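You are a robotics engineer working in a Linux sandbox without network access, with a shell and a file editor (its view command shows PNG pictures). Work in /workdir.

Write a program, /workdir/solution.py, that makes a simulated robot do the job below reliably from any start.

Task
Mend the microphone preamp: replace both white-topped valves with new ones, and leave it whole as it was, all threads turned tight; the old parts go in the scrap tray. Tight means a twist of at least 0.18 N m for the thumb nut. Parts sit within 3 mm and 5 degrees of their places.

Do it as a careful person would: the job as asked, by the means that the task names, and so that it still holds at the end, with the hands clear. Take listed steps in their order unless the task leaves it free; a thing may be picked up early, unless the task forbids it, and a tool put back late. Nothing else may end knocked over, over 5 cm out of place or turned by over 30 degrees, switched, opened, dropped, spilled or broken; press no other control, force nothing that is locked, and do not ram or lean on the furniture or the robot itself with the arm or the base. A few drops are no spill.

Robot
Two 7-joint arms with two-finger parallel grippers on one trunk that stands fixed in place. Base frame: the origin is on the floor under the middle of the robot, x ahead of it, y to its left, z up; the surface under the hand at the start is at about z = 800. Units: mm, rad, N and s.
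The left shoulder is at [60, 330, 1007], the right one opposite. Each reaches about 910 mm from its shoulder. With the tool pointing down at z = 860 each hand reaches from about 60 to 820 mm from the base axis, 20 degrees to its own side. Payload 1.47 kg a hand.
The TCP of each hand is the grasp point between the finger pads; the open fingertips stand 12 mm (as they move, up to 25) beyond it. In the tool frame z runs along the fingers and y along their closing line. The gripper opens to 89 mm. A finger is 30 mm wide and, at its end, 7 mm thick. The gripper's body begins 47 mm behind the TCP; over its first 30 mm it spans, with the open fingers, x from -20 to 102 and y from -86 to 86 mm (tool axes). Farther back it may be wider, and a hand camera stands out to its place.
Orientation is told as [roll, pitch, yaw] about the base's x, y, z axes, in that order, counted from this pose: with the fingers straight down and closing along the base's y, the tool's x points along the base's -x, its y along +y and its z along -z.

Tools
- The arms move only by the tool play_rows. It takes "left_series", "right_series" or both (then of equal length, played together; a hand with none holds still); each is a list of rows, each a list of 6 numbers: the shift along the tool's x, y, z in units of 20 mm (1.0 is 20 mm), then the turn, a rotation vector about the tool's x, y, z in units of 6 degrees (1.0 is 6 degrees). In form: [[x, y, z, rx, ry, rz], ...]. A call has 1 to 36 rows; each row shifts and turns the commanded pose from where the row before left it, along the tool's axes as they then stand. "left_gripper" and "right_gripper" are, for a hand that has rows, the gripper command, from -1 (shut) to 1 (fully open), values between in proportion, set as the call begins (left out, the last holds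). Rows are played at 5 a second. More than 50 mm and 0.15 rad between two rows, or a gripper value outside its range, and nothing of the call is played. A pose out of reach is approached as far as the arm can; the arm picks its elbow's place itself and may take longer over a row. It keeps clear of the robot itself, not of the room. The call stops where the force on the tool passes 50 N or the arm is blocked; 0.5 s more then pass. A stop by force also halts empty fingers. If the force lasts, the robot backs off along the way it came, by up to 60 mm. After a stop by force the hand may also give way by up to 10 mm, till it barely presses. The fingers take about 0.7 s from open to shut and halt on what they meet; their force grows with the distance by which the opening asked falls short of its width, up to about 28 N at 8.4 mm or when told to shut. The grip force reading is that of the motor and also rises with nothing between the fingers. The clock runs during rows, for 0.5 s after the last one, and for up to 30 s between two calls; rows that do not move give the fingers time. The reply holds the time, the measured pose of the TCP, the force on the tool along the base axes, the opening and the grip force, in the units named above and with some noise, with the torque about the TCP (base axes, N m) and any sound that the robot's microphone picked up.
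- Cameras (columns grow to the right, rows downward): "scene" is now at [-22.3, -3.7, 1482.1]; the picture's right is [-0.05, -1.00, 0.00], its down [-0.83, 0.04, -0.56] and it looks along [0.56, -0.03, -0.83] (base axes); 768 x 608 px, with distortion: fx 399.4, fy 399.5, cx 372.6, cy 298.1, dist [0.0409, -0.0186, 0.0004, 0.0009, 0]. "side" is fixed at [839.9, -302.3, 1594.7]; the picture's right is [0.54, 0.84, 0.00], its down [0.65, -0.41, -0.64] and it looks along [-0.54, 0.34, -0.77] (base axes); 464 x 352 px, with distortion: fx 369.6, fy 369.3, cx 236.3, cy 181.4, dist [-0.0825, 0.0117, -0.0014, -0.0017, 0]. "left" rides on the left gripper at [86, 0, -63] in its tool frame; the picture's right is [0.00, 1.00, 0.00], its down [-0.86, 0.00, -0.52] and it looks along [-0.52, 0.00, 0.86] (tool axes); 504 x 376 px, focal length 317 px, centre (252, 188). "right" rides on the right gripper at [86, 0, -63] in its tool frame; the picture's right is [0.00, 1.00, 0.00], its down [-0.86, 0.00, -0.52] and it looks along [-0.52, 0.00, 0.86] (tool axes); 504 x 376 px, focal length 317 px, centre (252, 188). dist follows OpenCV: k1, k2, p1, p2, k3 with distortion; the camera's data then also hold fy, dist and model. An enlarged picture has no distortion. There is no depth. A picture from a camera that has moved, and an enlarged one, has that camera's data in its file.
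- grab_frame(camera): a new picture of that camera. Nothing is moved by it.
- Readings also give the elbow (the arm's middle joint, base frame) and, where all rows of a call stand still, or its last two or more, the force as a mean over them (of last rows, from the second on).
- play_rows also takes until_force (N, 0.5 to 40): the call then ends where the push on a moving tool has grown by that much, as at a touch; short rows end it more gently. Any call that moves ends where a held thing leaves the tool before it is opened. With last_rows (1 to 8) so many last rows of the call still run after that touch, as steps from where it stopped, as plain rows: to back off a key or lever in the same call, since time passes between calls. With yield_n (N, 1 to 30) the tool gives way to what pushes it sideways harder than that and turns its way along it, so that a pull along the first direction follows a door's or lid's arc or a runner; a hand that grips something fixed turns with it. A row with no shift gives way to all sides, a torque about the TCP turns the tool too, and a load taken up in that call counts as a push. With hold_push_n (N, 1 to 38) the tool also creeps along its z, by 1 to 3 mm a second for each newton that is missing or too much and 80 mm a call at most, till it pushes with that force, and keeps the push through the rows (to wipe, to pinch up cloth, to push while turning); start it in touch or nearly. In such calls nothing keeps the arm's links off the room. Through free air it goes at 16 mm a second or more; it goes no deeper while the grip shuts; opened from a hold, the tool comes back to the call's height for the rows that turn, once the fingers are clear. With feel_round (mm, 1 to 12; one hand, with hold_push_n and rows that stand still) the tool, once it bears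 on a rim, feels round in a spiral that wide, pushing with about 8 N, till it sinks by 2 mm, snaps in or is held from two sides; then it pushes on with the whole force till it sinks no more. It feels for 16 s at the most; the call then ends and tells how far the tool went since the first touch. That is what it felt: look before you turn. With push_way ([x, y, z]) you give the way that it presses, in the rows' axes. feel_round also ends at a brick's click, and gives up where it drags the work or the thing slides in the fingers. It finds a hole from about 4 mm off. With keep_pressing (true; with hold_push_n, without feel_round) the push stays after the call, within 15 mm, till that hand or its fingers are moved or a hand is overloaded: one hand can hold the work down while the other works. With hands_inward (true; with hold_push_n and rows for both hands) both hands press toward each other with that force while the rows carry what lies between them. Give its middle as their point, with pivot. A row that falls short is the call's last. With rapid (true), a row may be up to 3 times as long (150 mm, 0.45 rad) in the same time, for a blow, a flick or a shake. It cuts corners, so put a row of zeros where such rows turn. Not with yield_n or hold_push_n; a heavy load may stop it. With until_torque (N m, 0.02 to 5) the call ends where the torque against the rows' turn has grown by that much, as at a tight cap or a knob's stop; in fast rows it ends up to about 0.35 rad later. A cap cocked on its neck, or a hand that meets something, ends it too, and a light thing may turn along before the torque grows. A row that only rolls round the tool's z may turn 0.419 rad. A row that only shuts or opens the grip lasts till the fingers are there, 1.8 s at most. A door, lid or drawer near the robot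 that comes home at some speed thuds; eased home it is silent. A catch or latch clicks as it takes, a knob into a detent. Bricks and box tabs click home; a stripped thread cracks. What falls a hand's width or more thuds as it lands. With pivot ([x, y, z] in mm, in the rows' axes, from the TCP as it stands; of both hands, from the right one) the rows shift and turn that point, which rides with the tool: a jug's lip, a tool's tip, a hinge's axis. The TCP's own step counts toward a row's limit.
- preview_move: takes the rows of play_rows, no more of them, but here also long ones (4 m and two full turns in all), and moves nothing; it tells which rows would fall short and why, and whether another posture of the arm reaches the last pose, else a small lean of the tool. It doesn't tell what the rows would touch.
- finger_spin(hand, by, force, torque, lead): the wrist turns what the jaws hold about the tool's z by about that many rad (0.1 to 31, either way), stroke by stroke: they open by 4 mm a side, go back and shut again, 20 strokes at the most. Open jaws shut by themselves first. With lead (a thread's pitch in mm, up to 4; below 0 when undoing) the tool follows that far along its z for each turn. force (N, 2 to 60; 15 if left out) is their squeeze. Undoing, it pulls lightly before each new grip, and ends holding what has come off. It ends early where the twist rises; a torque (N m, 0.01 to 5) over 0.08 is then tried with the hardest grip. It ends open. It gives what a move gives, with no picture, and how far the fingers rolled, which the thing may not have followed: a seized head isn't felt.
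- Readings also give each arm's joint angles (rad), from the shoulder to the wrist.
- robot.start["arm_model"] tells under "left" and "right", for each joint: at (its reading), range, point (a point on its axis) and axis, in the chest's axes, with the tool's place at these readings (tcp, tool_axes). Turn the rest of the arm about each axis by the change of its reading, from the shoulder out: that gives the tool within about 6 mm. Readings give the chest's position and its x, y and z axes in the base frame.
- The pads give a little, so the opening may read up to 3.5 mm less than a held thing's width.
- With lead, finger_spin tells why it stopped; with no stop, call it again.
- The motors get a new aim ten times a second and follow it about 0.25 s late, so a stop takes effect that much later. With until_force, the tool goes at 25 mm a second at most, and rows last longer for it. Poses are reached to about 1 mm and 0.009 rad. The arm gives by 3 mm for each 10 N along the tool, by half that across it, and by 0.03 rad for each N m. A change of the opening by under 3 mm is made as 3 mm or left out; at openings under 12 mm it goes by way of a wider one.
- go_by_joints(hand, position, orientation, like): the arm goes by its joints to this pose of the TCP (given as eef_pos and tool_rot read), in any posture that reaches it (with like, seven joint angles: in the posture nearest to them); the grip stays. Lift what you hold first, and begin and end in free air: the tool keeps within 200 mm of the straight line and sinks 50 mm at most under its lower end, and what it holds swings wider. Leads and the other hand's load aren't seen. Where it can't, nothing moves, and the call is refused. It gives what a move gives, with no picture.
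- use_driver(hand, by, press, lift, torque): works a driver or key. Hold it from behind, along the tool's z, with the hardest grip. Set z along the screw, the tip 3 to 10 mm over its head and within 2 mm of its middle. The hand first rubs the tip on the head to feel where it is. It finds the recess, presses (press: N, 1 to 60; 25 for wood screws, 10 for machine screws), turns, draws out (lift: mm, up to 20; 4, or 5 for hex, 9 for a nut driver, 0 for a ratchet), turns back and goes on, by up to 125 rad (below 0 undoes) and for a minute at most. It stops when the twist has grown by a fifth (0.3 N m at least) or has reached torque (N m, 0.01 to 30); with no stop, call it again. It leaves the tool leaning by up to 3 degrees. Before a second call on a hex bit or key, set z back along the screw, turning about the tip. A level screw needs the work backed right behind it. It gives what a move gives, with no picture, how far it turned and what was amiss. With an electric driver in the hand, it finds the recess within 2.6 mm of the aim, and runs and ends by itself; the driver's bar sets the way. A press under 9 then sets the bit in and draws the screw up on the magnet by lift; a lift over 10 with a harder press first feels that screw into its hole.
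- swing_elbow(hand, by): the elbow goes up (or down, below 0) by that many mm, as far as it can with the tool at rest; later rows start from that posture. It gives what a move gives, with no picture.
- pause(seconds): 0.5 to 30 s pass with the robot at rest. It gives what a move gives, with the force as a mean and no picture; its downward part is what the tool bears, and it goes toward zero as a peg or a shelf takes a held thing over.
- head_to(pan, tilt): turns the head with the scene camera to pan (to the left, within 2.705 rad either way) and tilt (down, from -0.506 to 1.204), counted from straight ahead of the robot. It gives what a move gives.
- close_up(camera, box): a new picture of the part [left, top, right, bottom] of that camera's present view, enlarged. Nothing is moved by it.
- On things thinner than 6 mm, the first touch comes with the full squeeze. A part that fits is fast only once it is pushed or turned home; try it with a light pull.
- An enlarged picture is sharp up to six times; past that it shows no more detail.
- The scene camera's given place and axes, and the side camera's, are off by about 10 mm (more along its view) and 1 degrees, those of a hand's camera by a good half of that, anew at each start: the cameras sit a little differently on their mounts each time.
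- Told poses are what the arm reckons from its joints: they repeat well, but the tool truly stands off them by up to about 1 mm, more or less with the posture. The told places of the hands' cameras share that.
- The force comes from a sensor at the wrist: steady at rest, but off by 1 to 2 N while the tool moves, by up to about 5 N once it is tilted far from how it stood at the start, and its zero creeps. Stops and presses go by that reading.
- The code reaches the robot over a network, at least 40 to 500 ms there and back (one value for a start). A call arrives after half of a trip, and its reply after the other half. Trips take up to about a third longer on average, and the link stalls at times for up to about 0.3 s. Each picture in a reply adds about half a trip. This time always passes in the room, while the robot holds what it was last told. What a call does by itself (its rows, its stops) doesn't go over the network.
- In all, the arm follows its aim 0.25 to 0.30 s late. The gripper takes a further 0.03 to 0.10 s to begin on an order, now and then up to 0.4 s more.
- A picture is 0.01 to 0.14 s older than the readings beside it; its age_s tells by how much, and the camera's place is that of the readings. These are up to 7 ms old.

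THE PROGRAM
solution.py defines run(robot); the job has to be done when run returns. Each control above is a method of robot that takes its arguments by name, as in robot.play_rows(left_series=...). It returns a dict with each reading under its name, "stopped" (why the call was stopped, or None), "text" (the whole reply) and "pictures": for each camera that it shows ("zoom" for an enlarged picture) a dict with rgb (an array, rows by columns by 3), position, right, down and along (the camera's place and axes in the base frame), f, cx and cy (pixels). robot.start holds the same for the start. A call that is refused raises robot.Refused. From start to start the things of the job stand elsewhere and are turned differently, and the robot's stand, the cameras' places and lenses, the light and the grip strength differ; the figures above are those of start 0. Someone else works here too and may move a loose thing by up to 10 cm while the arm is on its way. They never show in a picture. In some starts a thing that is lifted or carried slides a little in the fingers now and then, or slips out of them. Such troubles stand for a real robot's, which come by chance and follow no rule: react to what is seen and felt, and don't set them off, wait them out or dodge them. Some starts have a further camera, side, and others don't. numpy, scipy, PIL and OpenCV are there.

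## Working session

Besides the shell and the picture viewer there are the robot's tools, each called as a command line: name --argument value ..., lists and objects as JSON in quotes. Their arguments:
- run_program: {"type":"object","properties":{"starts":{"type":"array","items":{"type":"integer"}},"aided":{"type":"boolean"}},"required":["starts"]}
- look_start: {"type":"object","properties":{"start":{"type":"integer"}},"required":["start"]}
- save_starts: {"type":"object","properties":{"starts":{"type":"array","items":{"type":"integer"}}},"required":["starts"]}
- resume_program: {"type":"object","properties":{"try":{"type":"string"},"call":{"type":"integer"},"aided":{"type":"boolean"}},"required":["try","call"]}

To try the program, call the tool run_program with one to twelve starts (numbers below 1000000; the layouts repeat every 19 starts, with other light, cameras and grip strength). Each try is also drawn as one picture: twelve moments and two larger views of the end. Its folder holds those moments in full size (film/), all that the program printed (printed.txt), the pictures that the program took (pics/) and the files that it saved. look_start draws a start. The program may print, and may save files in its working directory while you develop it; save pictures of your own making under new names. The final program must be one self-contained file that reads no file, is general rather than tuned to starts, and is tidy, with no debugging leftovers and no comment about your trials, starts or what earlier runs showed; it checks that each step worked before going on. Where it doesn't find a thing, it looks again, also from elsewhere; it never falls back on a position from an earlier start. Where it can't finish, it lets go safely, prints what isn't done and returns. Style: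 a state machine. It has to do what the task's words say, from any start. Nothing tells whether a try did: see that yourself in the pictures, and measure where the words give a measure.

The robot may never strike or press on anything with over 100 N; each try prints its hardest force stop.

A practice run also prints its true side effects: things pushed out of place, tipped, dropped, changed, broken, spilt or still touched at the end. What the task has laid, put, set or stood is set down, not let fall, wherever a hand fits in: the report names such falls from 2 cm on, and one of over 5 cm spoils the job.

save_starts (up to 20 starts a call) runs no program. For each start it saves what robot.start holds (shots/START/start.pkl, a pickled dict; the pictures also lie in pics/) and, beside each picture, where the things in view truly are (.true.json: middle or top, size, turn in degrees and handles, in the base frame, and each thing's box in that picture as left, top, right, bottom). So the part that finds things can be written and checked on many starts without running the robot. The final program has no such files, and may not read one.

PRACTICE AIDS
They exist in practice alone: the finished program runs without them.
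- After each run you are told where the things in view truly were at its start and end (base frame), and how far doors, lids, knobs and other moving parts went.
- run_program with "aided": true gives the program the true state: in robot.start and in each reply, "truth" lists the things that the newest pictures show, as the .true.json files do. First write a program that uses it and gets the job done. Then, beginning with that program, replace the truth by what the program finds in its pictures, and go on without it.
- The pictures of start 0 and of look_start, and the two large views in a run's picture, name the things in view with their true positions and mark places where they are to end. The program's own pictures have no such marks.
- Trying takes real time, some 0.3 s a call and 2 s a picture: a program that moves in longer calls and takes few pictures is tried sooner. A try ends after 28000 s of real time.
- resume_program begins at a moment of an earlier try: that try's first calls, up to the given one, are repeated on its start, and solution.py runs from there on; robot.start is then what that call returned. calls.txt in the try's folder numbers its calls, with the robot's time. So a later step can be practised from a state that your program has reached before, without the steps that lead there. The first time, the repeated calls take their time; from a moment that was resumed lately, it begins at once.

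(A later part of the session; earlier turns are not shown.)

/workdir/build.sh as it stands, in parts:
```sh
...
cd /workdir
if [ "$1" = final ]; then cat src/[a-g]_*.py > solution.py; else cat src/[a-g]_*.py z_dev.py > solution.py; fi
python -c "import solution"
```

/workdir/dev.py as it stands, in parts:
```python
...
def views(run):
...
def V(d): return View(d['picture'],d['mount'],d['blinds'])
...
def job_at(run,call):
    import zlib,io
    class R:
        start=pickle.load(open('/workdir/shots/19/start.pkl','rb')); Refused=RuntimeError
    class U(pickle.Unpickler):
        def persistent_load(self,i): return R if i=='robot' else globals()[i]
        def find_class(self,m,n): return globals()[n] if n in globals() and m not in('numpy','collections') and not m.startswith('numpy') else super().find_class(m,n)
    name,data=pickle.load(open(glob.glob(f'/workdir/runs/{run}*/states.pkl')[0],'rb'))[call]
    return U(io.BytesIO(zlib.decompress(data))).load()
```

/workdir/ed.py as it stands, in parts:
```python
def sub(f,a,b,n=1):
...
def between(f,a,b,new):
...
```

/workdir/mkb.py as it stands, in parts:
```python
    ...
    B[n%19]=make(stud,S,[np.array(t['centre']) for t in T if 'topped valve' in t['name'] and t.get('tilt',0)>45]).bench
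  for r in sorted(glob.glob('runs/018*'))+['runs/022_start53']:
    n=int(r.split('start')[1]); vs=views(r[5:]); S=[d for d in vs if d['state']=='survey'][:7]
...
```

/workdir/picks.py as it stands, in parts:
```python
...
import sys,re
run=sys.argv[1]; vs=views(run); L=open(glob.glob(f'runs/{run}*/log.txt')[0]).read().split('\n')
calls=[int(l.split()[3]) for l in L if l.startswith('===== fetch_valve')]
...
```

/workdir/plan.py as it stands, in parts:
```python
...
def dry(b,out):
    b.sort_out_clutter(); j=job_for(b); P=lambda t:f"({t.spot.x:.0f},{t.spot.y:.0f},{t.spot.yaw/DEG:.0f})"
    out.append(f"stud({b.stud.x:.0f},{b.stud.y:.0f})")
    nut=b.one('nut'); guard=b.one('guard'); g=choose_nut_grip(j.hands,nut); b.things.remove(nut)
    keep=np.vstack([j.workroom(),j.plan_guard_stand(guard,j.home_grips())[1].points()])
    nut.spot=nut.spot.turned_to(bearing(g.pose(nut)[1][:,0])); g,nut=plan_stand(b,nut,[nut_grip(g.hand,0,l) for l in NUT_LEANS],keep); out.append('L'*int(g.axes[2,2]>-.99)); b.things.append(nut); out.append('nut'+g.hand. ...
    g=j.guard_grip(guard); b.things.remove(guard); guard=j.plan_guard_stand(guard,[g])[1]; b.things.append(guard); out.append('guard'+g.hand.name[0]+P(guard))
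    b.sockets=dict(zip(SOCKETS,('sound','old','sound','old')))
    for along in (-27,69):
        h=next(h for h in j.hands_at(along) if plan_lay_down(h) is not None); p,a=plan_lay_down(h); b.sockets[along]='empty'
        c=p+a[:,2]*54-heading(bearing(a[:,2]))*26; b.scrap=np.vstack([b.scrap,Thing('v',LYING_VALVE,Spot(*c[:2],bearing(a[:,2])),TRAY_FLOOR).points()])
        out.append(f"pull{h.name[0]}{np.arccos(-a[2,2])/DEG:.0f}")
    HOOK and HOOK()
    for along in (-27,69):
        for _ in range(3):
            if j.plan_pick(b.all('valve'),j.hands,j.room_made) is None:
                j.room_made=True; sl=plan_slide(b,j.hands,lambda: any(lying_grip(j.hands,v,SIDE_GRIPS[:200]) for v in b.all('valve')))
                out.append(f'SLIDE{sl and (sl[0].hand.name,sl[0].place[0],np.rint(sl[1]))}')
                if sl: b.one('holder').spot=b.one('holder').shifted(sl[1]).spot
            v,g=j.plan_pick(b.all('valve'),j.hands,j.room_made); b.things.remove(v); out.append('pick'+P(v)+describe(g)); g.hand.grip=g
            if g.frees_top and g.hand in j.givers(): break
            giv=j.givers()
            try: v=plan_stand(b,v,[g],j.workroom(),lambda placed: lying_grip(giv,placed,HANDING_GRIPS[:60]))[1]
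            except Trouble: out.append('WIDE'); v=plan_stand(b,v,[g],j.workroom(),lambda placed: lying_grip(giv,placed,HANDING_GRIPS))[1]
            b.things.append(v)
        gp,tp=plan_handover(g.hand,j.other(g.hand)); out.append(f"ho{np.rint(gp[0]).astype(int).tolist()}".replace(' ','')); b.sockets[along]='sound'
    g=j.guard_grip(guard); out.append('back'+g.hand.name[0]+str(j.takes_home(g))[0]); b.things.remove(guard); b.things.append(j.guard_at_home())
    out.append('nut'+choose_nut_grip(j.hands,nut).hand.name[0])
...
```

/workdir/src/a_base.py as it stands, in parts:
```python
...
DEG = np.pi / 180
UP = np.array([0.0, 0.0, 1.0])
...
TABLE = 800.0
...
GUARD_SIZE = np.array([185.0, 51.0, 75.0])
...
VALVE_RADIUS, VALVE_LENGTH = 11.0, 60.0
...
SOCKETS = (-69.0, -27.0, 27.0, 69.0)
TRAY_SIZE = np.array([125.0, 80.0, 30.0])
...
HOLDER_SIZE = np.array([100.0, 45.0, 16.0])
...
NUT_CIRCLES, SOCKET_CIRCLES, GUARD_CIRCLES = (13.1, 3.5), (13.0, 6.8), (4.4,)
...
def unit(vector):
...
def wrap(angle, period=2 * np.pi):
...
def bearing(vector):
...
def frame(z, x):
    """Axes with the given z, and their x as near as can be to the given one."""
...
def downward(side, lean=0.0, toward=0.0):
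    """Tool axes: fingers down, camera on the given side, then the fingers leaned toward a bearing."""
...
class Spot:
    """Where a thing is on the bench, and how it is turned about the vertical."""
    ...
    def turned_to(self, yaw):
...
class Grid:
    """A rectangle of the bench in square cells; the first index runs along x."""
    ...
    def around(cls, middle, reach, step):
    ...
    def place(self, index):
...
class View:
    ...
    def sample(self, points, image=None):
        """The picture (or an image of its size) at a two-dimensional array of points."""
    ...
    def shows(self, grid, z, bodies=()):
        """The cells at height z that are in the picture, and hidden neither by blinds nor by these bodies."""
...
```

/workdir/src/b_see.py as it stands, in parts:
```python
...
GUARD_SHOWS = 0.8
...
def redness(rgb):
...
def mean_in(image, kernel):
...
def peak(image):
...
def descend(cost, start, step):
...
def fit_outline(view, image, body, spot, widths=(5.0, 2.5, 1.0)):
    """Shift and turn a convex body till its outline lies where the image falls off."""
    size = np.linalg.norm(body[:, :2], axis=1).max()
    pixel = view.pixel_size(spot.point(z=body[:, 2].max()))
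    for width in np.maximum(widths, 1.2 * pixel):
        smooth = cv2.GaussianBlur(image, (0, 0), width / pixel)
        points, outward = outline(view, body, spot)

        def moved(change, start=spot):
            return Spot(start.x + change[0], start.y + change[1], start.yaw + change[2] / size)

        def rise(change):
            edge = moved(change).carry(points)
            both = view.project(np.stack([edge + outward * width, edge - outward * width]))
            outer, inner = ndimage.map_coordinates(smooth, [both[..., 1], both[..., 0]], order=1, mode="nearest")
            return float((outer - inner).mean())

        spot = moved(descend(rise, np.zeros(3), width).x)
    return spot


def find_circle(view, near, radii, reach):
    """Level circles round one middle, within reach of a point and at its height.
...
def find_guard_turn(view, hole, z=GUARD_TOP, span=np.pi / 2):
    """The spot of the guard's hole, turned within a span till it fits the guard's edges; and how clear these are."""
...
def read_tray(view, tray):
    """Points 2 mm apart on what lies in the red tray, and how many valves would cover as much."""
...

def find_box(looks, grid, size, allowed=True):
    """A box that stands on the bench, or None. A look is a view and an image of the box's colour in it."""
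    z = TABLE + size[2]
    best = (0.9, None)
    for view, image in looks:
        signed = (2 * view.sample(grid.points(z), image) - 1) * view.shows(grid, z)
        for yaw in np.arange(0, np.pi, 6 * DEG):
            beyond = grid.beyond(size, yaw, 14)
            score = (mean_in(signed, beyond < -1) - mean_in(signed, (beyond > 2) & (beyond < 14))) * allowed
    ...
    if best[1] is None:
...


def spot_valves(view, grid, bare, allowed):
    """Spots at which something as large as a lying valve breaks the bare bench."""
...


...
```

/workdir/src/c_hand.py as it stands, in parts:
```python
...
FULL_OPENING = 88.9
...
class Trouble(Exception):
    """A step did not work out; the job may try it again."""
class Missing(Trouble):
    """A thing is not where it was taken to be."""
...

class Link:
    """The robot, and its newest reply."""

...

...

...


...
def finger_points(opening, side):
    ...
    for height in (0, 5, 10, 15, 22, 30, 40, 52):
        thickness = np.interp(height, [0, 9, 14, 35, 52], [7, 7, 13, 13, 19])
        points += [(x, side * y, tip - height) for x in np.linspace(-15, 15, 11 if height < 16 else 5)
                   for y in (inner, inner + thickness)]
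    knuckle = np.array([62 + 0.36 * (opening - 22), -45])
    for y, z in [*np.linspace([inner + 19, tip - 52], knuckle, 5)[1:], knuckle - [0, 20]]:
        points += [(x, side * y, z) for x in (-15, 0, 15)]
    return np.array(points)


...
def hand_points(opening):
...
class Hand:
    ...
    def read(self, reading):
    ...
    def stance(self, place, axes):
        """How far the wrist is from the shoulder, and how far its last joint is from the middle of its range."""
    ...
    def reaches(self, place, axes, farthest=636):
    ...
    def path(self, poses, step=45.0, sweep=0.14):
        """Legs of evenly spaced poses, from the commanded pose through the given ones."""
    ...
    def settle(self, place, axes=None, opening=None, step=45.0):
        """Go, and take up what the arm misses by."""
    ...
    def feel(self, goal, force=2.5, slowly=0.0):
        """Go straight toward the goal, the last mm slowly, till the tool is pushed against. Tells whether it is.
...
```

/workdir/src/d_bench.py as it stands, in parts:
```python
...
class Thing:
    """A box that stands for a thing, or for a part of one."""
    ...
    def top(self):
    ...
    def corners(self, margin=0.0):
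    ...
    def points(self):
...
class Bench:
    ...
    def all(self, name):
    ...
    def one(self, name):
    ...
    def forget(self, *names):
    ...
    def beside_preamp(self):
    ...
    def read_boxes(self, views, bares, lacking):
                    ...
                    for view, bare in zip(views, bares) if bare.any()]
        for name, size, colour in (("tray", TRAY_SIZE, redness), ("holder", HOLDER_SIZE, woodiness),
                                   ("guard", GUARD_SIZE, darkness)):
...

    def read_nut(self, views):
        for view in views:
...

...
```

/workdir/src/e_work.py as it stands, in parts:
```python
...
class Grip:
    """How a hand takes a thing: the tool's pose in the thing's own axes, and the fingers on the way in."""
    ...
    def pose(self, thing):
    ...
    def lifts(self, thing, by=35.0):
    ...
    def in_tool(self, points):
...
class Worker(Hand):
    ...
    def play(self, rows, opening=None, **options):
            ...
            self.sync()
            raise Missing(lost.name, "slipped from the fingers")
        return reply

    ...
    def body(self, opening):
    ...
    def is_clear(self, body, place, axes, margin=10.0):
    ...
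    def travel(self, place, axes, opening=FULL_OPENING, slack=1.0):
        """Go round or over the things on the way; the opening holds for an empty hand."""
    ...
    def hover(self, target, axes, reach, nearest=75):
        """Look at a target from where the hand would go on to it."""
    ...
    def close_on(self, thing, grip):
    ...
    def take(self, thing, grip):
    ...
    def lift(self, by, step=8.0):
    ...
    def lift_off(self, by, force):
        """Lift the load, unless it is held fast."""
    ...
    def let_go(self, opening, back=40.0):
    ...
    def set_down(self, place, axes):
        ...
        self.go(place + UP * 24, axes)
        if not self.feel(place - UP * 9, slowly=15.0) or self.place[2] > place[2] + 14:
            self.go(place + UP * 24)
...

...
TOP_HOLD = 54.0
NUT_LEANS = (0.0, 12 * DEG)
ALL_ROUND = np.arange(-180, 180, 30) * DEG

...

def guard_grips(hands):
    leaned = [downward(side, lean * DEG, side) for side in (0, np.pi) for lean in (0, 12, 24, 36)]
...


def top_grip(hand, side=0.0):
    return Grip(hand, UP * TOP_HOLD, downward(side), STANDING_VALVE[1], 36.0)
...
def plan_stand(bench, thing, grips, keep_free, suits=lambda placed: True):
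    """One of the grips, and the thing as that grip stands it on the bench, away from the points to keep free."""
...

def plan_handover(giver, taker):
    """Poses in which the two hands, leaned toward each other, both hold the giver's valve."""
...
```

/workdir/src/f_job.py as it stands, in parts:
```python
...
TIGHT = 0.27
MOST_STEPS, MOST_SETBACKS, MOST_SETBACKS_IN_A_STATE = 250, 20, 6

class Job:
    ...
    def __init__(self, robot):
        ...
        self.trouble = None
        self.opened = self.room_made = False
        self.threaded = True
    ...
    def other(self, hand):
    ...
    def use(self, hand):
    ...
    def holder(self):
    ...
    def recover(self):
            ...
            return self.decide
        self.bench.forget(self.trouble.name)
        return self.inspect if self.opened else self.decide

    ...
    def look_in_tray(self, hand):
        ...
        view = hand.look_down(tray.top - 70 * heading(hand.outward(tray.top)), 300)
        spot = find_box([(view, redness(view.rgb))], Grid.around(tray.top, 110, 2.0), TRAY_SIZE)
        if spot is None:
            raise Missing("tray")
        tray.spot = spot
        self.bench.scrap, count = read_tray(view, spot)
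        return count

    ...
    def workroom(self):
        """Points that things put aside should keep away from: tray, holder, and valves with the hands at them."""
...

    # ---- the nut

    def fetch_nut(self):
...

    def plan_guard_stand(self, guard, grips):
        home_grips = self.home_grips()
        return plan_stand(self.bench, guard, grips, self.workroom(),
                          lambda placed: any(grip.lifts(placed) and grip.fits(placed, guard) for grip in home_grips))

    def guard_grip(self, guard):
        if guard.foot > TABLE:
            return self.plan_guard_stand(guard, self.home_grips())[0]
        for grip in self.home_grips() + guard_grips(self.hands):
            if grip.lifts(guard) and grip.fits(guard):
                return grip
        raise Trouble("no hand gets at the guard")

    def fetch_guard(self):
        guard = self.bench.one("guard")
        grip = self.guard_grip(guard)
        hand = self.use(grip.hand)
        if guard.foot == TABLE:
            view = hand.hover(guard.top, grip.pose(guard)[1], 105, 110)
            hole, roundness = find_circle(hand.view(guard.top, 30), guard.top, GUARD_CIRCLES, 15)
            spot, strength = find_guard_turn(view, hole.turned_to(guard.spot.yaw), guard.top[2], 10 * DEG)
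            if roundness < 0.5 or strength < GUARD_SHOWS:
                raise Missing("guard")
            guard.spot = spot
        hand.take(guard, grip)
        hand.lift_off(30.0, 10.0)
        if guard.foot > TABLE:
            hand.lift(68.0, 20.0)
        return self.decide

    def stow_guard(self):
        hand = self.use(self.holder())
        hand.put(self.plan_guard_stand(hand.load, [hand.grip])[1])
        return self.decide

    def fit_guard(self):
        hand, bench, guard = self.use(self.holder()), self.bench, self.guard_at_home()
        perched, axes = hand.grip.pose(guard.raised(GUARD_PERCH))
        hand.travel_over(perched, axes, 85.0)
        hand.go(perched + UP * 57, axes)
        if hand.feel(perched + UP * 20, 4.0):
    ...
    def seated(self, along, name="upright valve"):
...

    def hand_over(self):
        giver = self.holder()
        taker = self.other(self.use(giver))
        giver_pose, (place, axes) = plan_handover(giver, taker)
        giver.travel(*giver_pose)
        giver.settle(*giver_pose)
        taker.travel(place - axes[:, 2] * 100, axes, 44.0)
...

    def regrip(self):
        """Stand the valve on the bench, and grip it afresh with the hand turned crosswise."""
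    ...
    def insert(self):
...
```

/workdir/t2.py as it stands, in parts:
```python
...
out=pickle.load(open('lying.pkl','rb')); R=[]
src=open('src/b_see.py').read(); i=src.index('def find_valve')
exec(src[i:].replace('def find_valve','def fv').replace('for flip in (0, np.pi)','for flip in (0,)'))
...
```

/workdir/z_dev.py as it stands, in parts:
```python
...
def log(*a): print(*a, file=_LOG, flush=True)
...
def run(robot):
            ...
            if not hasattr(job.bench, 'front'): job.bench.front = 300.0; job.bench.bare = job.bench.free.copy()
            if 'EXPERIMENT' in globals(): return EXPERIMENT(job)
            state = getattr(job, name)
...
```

View /workdir/v/m.png

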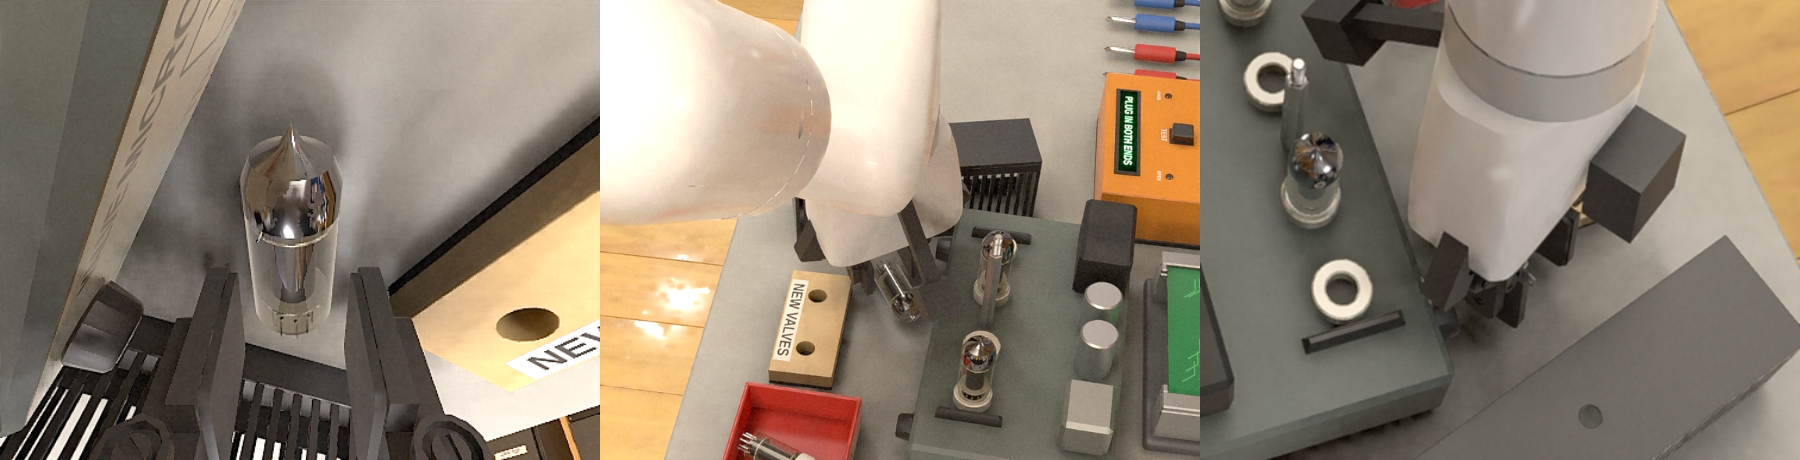

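```bash
cd /workdir; python - <<'E'
import sys; sys.path.insert(0,'/workdir')
from ed import *
# finger model
sub('src/c_hand.py','''        thickness = np.interp(height, [0, 9, 14, 35, 52], [7, 7, 13, 13, 19])
        points += [(x, side * y, tip - height) for x in np.linspace(-15, 15, 11 if height < 16 else 5)
                   for y in (inner, inner + thickness)]
''','''        points += [(x, side * y, tip - height) for x in np.linspace(-15, 15, 11 if height < 16 else 5)
                   for y in (inner, inner + 8)]
        if height >= 10:
            points += [(x, side * (inner + np.interp(height, [35, 52], [17, 21])), tip - height)
                       for x in np.linspace(-12, 12, 7)]
''')
sub('src/c_hand.py','[inner + 19, tip - 52]','[inner + 21, tip - 52]')
# boxes: several sizes
sub('src/b_see.py','''    """Shift and turn a convex body till its outline lies where the image falls off."""''','''    """Shift and turn a convex body till its outline lies where the image falls off. Gives its spot and that fall."""''')
sub('src/b_see.py','''        spot = moved(descend(rise, np.zeros(3), width).x)
    return spot
''','''        best = descend(rise, np.zeros(3), width)
        spot = moved(best.x)
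    return spot, -best.fun
''')
between('src/b_see.py','def find_box(','def spot_valves','''def find_box(looks, grid, sizes, allowed=True):
    """The size and the spot of a box that stands on the bench in one of these sizes, or None.

    A look is a view and an image of the box's colour in it."""
    best = (0.9, None)
    for (view, image), size in itertools.product(looks, sizes):
        z = TABLE + size[2]
        signed = (2 * view.sample(grid.points(z), image) - 1) * view.shows(grid, z)
        for yaw in np.arange(0, np.pi, 6 * DEG):
            beyond = grid.beyond(size, yaw, 14)
            score = (mean_in(signed, beyond < -1) - mean_in(signed, (beyond > 2) & (beyond < 14))) * allowed
            if score.max() > best[0]:
                best = (score.max(), (view, image, Spot(*grid.place(peak(score)), yaw)))
    if best[1] is None:
        return None
    view, image, near = best[1]
    fits = [(size, *fit_outline(view, image, corners(size) + UP * TABLE, near)) for size in sizes]
    size, spot, _ = max(fits, key=lambda fit: fit[2])
    return size, spot.turned_to(wrap(spot.yaw, np.pi))


''')
between('src/d_bench.py','        for name, size, colour in (','    def read_nut','''        for name, sizes, colour in (("tray", [TRAY_SIZE], redness), ("holder", [HOLDER_SIZE], woodiness),
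                                    ("guard", [GUARD_SIZE, GUARD_SIZE[[0, 2, 1]]], darkness)):
            if name in lacking:
                box = find_box([(view, colour(rgb)) for view, rgb in balanced], self.grid, sizes, self.beside_preamp())
                if box is not None:
                    self.things.append(Thing(name, *box))

''')
sub('src/f_job.py','''        spot = find_box([(view, redness(view.rgb))], Grid.around(tray.top, 110, 2.0), TRAY_SIZE)
        if spot is None:
            raise Missing("tray")
        tray.spot = spot
        self.bench.scrap, count = read_tray(view, spot)
''','''        box = find_box([(view, redness(view.rgb))], Grid.around(tray.top, 110, 2.0), [TRAY_SIZE])
        if box is None:
            raise Missing("tray")
        _, tray.spot = box
        self.bench.scrap, count = read_tray(view, tray.spot)
''')
# slips
sub('src/c_hand.py','''class Link:''','''class Slipped(Missing):
    """A thing has left the fingers."""


class Link:''')
sub('src/e_work.py','raise Missing(lost.name, "slipped','raise Slipped(lost.name, "slipped')
sub('src/e_work.py','self.feel(place - UP * 9, slowly=15.0)','self.feel(place - UP * 18, slowly=24.0)')
# guard grips and the roll
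between('src/e_work.py','def guard_grips(','def top_grip','''def guard_grip(hand, size, side, lean, along=0.0, deep=9.0):
    """A grip from above on a guard that stands or lies in that size."""
    axes = downward(side, lean, side)
    return Grip(hand, np.array([along, 0, size[2] - deep]) - 8 * axes[:, 2], axes, size[1],
                min(size[1] + 15, FULL_OPENING), 4.0)


def guard_grips(hands):
    return [guard_grip(hand, GUARD_SIZE, side, lean) for side in (0, np.pi) for lean in GUARD_LEANS for hand in hands]


def rolling_grip(hands, guard):
    """A grip from which a hand can offer the guard's left face to the other hand; or None."""
    grips = [guard_grip(hand, guard.size, side, lean, along, 18.0) for lean in GUARD_LEANS
             for hand, side, along in zip(hands, (np.pi, 0.0), (ROLLING_HOLD, -ROLLING_HOLD))]
    return next((grip for grip in grips if grip.lifts(guard) and grip.fits(guard)), None)


''')
sub('src/e_work.py','''ALL_ROUND =''','''GUARD_LEANS = np.array([0, 12, 24, 36]) * DEG
ROLLING_HOLD = 28.0
ALL_ROUND =''')
s=open('/workdir/src/e_work.py').read(); i=s.index('def plan_handover(')
open('/workdir/src/e_work.py','w').write(s[:i]+'''def valve_offer(giver, taker):
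    """The taker's grip on the giver's valve, and the two hands' poses as counted from the valve's middle."""
    way_in_tool = giver.grip.axes[0]
    lean = np.pi / 4 + np.arcsin(way_in_tool[2]) / 2
    way = unit([0, taker.shoulder[1], 0]) * np.sin(lean) + UP * np.cos(lean)
    axes = frame(way, UP) @ frame(way_in_tool, -UP).T
    return top_grip(taker), [(-axes @ giver.grip.in_tool(UP * VALVE_RADIUS), axes),
                             (way * (TOP_HOLD - VALVE_LENGTH / 2), frame(-way, -UP))]


def guard_offer(giver, taker):
    """The taker's grip on the left face of the giver's guard, and the poses as counted from the guard's middle."""
    given, size = giver.grip, giver.load.size
    taken = guard_grip(taker, size[[0, 2, 1]], bearing(given.axes[:, 0]), 0.0, -np.sign(given.place[0]) * ROLLING_HOLD,
                       18.0)
    along = np.array([np.sign(taken.axes[0, 0]), 0.0, 0.0])
    poses = []
    for grip, height in ((given, size[2]), (taken, size[1])):
        axes = frame(unit([0, grip.hand.shoulder[1], 0]) + UP, along)
        poses.append((axes @ (grip.place - UP * height / 2), axes @ grip.axes))
    return taken, poses


def plan_meeting(giver, grip, poses):
    """The poses of the giver and of the hand that takes over with that grip, shifted to where there is room."""
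    stud, taker = giver.bench.stud, grip.hand
    for z, y, x in itertools.product(range(900, 1100, 20), (60, 100, 20), (0, -50, 50, -100, 100)):
        middle = np.array([np.clip(stud.x, 420, 500) + x, stud.y + y, z])
        giver_pose, (place, axes) = shifted = [(middle + place, axes) for place, axes in poses]
        if (giver.reaches(*giver_pose) and giver.is_clear(giver.body(giver.grip.width + 18), *giver_pose, 18)
                and giver.stance(*giver_pose)[0] > 330 and taker.fits(place, axes, grip.opening + 8, 18)
                and taker.stance(place - axes[:, 2] * 100, axes)[0] > 330):
            return shifted
    raise Trouble(f"there is no room to hand the {giver.load.name} over")
''')
between('src/f_job.py','    def hand_over(self):','    def regrip(self)','''    def hand_over(self):
        giver = self.holder()
        self.pass_on(giver, self.seated(SOCKETS[0]), *valve_offer(giver, self.other(giver)))
        return self.decide

''')
sub('src/f_job.py','''    # ---- the nut
''','''    def pass_on(self, giver, thing, grip, poses):
        """The other hand takes the giver's load, which is that thing to it, with that grip."""
        taker = self.other(self.use(giver))
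        giver_pose, (place, axes) = plan_meeting(giver, grip, poses)
        giver.travel(*giver_pose)
        giver.settle(*giver_pose)
        taker.travel(place - axes[:, 2] * 100, axes, min(grip.opening + 8, FULL_OPENING))
        taker.settle(place - axes[:, 2] * 45, step=20.0)
        if taker.feel(place, 4.0):
            raise Trouble(f"the fingers met something on the way to the {giver.load.name}")
        taker.close_on(thing, grip)
        giver.let_go(giver.grip.width + 18, 70.0)

    # ---- the nut
''')
between('src/f_job.py','    def plan_guard_stand(','    def stow_guard','''    def plan_guard_stand(self, guard, grips):
        home_grips = self.home_grips()

        def suits(placed):
            return (any(grip.lifts(placed) and grip.fits(placed, guard) for grip in home_grips)
                    and not (self.guard_fell and rolling_grip(self.hands, placed) is None))

        return plan_stand(self.bench, guard, grips, self.workroom(), suits)

    def choose_guard_grip(self, guard):
        if guard.foot > TABLE:
            return self.plan_guard_stand(guard, self.home_grips())[0]
        for grip in self.home_grips() + guard_grips(self.hands):
            if grip.lifts(guard) and grip.fits(guard):
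                return grip
        raise Missing("guard", "is out of the hands' reach")

    def fetch_guard(self):
        guard = self.bench.one("guard")
        if guard.size[1] > guard.size[2]:
            return self.roll_guard
        grip = self.choose_guard_grip(guard)
        hand = self.use(grip.hand)
        if guard.foot == TABLE:
            view = hand.hover(guard.top, grip.pose(guard)[1], 105, 110)
            hole, roundness = find_circle(hand.view(guard.top, 30), guard.top, GUARD_CIRCLES, 15)
            if roundness < 0.5 and self.guard_fell:
                return self.roll_guard
            spot, strength = find_guard_turn(view, hole.turned_to(guard.spot.yaw), guard.top[2], 10 * DEG)
            if roundness < 0.5 or strength < GUARD_SHOWS:
                raise Missing("guard")
            guard.spot = spot
        self.guard_fell = self.guard_rolled = False
        hand.take(guard, grip)
        hand.lift_off(30.0, 10.0)
        if guard.foot > TABLE:
            hand.lift(68.0, 20.0)
        return self.decide

    def roll_guard(self):
        """Give a fallen guard a quarter turn about its length from hand to hand, each time the same way round."""
        guard = self.bench.one("guard")
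        if not self.guard_rolled and rolling_grip(self.hands, guard) is None:
            guard.spot.yaw += np.pi
        grip = rolling_grip(self.hands, guard)
        if grip is None:
            raise Missing("guard", "is out of the hands' reach")
        giver, taker = self.use(grip.hand), self.other(grip.hand)
        giver.take(guard, grip)
        giver.sits_true = False
        giver.lift_off(30.0, 10.0)
        self.pass_on(giver, replace(guard, size=guard.size[[0, 2, 1]]), *guard_offer(giver, taker))
        self.guard_fell = self.guard_rolled = True
        taker.sits_true = False
        return self.decide

''')
sub('src/f_job.py','        giver.sits_true = False\n        giver.lift_off','        giver.lift_off')
sub('src/f_job.py','self.opened = self.room_made = False','self.opened = self.room_made = self.guard_fell = self.guard_rolled = False')
sub('src/f_job.py','''        self.bench.forget(self.trouble.name)
''','''        self.guard_fell |= isinstance(self.trouble, Slipped) and self.trouble.name == "guard"
        self.bench.forget(self.trouble.name)
''')
sub('src/f_job.py','250, 20, 6','300, 30, 10')
sub('plan.py','j.guard_grip(','j.choose_guard_grip(',5)
sub('plan.py','gp,tp=plan_handover(g.hand,j.other(g.hand));','g.hand.load=v; gp,tp=plan_meeting(g.hand,*valve_offer(g.hand,j.other(g.hand))); g.hand.load=None;')
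sub('z_dev.py',"            if 'EXPERIMENT' in globals()","            if not hasattr(job, 'guard_fell'): job.guard_fell = job.guard_rolled = False\n            if 'EXPERIMENT' in globals()")
sub('dev.py',"    return U(io.BytesIO(zlib.decompress(data))).load()","    j=U(io.BytesIO(zlib.decompress(data))).load()\n    if not hasattr(j,'guard_fell'): j.guard_fell=j.guard_rolled=False\n    return j")
E
./build.sh; cat > t.py <<'E'
from dev import *
from scipy.spatial import cKDTree
for run in ('024_start69','024_start64','024_start78','022_start53'):
    vs=views(run); L=open(glob.glob(f'runs/{run}*/log.txt')[0]).read().split('\n')
    for call in [int(l.split()[3]) for l in L if l.startswith('===== survey')][1:4]:
        j=job_at(run,call); b=j.bench
        if not hasattr(b,'front'): b.front=300; b.bare=False
        S=[d for d in vs if d['state']=='survey' and d['call']>call and d['target'] is None][:5]
        b.forget('guard'); b.read([V(d) for d in S],['guard'],False)
        T=[t for d in S for t in d['truth'] if 'guard' in t['name']][0]
        print(run,call,[(g.size,g.spot.xy,round(g.spot.yaw/DEG,1)) for g in b.all('guard')],T['centre'],T['yaw'],T['tilt'])
j=job_at('024_start69',357); g=j.bench.one('guard')
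for size in (GUARD_SIZE,GUARD_SIZE[[0,2,1]]):
  for hand,side,along in zip(j.hands,(np.pi,0.),(28,-28)):
    for lean in GUARD_LEANS:
        hand.grip=guard_grip(hand,size,side,lean,along,18.); hand.load=replace(g,size=size)
        tk,poses=guard_offer(hand,j.other(hand))
        try: (gp,ga),(tp,ta)=plan_meeting(hand,tk,poses)
        except Trouble as e: print(e); hand.load=None; continue
        G=cKDTree(np.vstack([hand_points(size[1])@ga.T+gp]+[hand_points(min(89,size[1]+18))@ga.T+gp-ga[:,2]*s for s in range(0,70,5)]))
        gap=min(G.query(hand_points(o)@ta.T+tp-ta[:,2]*s)[0].min() for o,s in [(min(89,tk.opening+8),s) for s in range(0,100,5)][:1]+[(tk.width,0)])
        G=cKDTree(hand_points(size[1])@ga.T+gp); gap2=min(G.query(hand_points(min(89,tk.opening+8))@ta.T+tp-ta[:,2]*s)[0].min() for s in range(0,100,5))
        A=hand.grip.in_tool(corners(size))@ga.T+gp; B=tk.in_tool(corners(size[[0,2,1]]))@ta.T+tp
        print(size[1],hand.name,round(lean/DEG),gp,tp,'gap',round(gap),round(gap2),'same',round(cKDTree(A).query(B)[0].max(),2)); hand.load=None
E
python t.py
```

```text
024_start69 237 [(array([185.,  51.,  75.]), array([728.48, -24.25]), np.float64(-0.1))] [729.0, -24.0, 837.0] -180.0 0
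024_start69 342 [(array([185.,  75.,  51.]), array([742.03,  97.82]), np.float64(16.3))] [743.0, 99.0, 825.0] 16.0 90
024_start69 367 [(array([185.,  75.,  51.]), array([741.69,  97.91]), np.float64(16.3))] [743.0, 99.0, 825.0] 16.0 90
024_start64 327 [(array([185.,  51.,  75.]), array([828.61, -65.26]), np.float64(15.8))] [829.0, -66.0, 837.0] -164.0 0
024_start78 195 [(array([185.,  51.,  75.]), array([687.46,  64.61]), np.float64(-75.1))] [688.0, 64.0, 837.0] 105.0 0
024_start78 256 [(array([185.,  51.,  75.]), array([687.09,  64.41]), np.float64(-75.1))] [688.0, 64.0, 837.0] 105.0 0
024_start78 294 [(array([185.,  51.,  75.]), array([687.33,  64.43]), np.float64(-75.1))] [688.0, 64.0, 837.0] 105.0 0
022_start53 222 [(array([185.,  51.,  75.]), array([720.04,  61.52]), np.float64(-0.5))] [719.0, 62.0, 837.0] 180.0 0
022_start53 261 [(array([185.,  75.,  51.]), array([716.93,  53.11]), np.float64(4.5))] [719.0, 62.0, 837.0] 180.0 0
022_start53 379 [(array([185.,  75.,  51.]), array([716.8 ,  53.43]), np.float64(4.1))] [719.0, 62.0, 837.0] 180.0 0
51.0 left 0 [492.   125.33 939.45] [548.    94.93 930.96] gap 16 16 same 0.0
51.0 left 12 [490.34  85.21 979.32] [548.    54.93 970.96] gap 24 28 same 0.0
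51.0 left 24 [ 488.75   44.84 1058.96] [ 548.     14.93 1050.96] gap 24 28 same 0.0
there is no room to hand the guard over
51.0 right 0 [492.    86.44 959.45] [548.   116.85 950.96] gap 16 16 same 0.0
51.0 right 12 [490.34  86.56 959.32] [548.   116.85 950.96] gap 24 28 same 0.0
51.0 right 24 [488.75  46.93 978.96] [548.    76.85 970.96] gap 24 28 same 0.0
51.0 right 36 [487.3   87.52 978.37] [548.   116.85 970.96] gap 24 28 same 0.0
75.0 left 0 [492.   116.85 910.96] [548.    86.44 919.45] gap 12 12 same 0.0
75.0 left 12 [490.34  76.72 970.84] [548.    46.44 979.45] gap 25 25 same 0.0
75.0 left 24 [ 488.75   36.36 1050.47] [ 548.      6.44 1059.45] gap 27 29 same 0.0
there is no room to hand the guard over
75.0 right 0 [492.    94.93 970.96] [548.   125.33 979.45] gap 12 12 same 0.0
75.0 right 12 [490.34  95.05 970.84] [548.   125.33 979.45] gap 25 25 same 0.0
75.0 right 24 [488.75  95.41 970.47] [548.   125.33 979.45] gap 27 29 same 0.0
75.0 right 36 [487.3   56.01 989.88] [548.    85.33 999.45] gap 28 30 same 0.0
```

```bash
cd /workdir && ls && wc -l src/*.py && cat build.sh && cat t.py
```

```text
benches.pkl
build.sh
dev.py
ed.py
ex_elbow.py
ex_shelf.py
ex_survey.py
held.py
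lg.py
lib0.py
lib1.py
lib2.py
log.txt
lying.pkl
maps.py
mkb.py
mont.py
old
ortho.py
picks.py
pics
plan.py
presses.py
resume.txt
runs
shots
solution.py
src
st.py
start0
stress.py
summ.py
t.py
t10.py
t2.py
t3.py
t4.py
t5.py
t6.py
t7.py
t8.py
t9.py
t_nut.py
v
z_dev.py
  248 src/a_base.py
  307 src/b_see.py
  296 src/c_hand.py
  172 src/d_bench.py
  445 src/e_work.py
  550 src/f_job.py
 2018 total
#!/bin/sh
cd /workdir
if [ "$1" = final ]; then cat src/[a-g]_*.py > solution.py; else cat src/[a-g]_*.py z_dev.py > solution.py; fi
python -c "import solution"
from dev import *
from scipy.spatial import cKDTree
for run in ('024_start69','024_start64','024_start78','022_start53'):
    vs=views(run); L=open(glob.glob(f'runs/{run}*/log.txt')[0]).read().split('\n')
    for call in [int(l.split()[3]) for l in L if l.startswith('===== survey')][1:4]:
        j=job_at(run,call); b=j.bench
        if not hasattr(b,'front'): b.front=300; b.bare=False
        S=[d for d in vs if d['state']=='survey' and d['call']>call and d['target'] is None][:5]
        b.forget('guard'); b.read([V(d) for d in S],['guard'],False)
        T=[t for d in S for t in d['truth'] if 'guard' in t['name']][0]
        print(run,call,[(g.size,g.spot.xy,round(g.spot.yaw/DEG,1)) for g in b.all('guard')],T['centre'],T['yaw'],T['tilt'])
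j=job_at('024_start69',357); g=j.bench.one('guard')
for size in (GUARD_SIZE,GUARD_SIZE[[0,2,1]]):
  for hand,side,along in zip(j.hands,(np.pi,0.),(28,-28)):
    for lean in GUARD_LEANS:
        hand.grip=guard_grip(hand,size,side,lean,along,18.); hand.load=replace(g,size=size)
        tk,poses=guard_offer(hand,j.other(hand))
        try: (gp,ga),(tp,ta)=plan_meeting(hand,tk,poses)
        except Trouble as e: print(e); hand.load=None; continue
        G=cKDTree(np.vstack([hand_points(size[1])@ga.T+gp]+[hand_points(min(89,size[1]+18))@ga.T+gp-ga[:,2]*s for s in range(0,70,5)]))
        gap=min(G.query(hand_points(o)@ta.T+tp-ta[:,2]*s)[0].min() for o,s in [(min(89,tk.opening+8),s) for s in range(0,100,5)][:1]+[(tk.width,0)])
        G=cKDTree(hand_points(size[1])@ga.T+gp); gap2=min(G.query(hand_points(min(89,tk.opening+8))@ta.T+tp-ta[:,2]*s)[0].min() for s in range(0,100,5))
        A=hand.grip.in_tool(corners(size))@ga.T+gp; B=tk.in_tool(corners(size[[0,2,1]]))@ta.T+tp
        print(size[1],hand.name,round(lean/DEG),gp,tp,'gap',round(gap),round(gap2),'same',round(cKDTree(A).query(B)[0].max(),2)); hand.load=None
```

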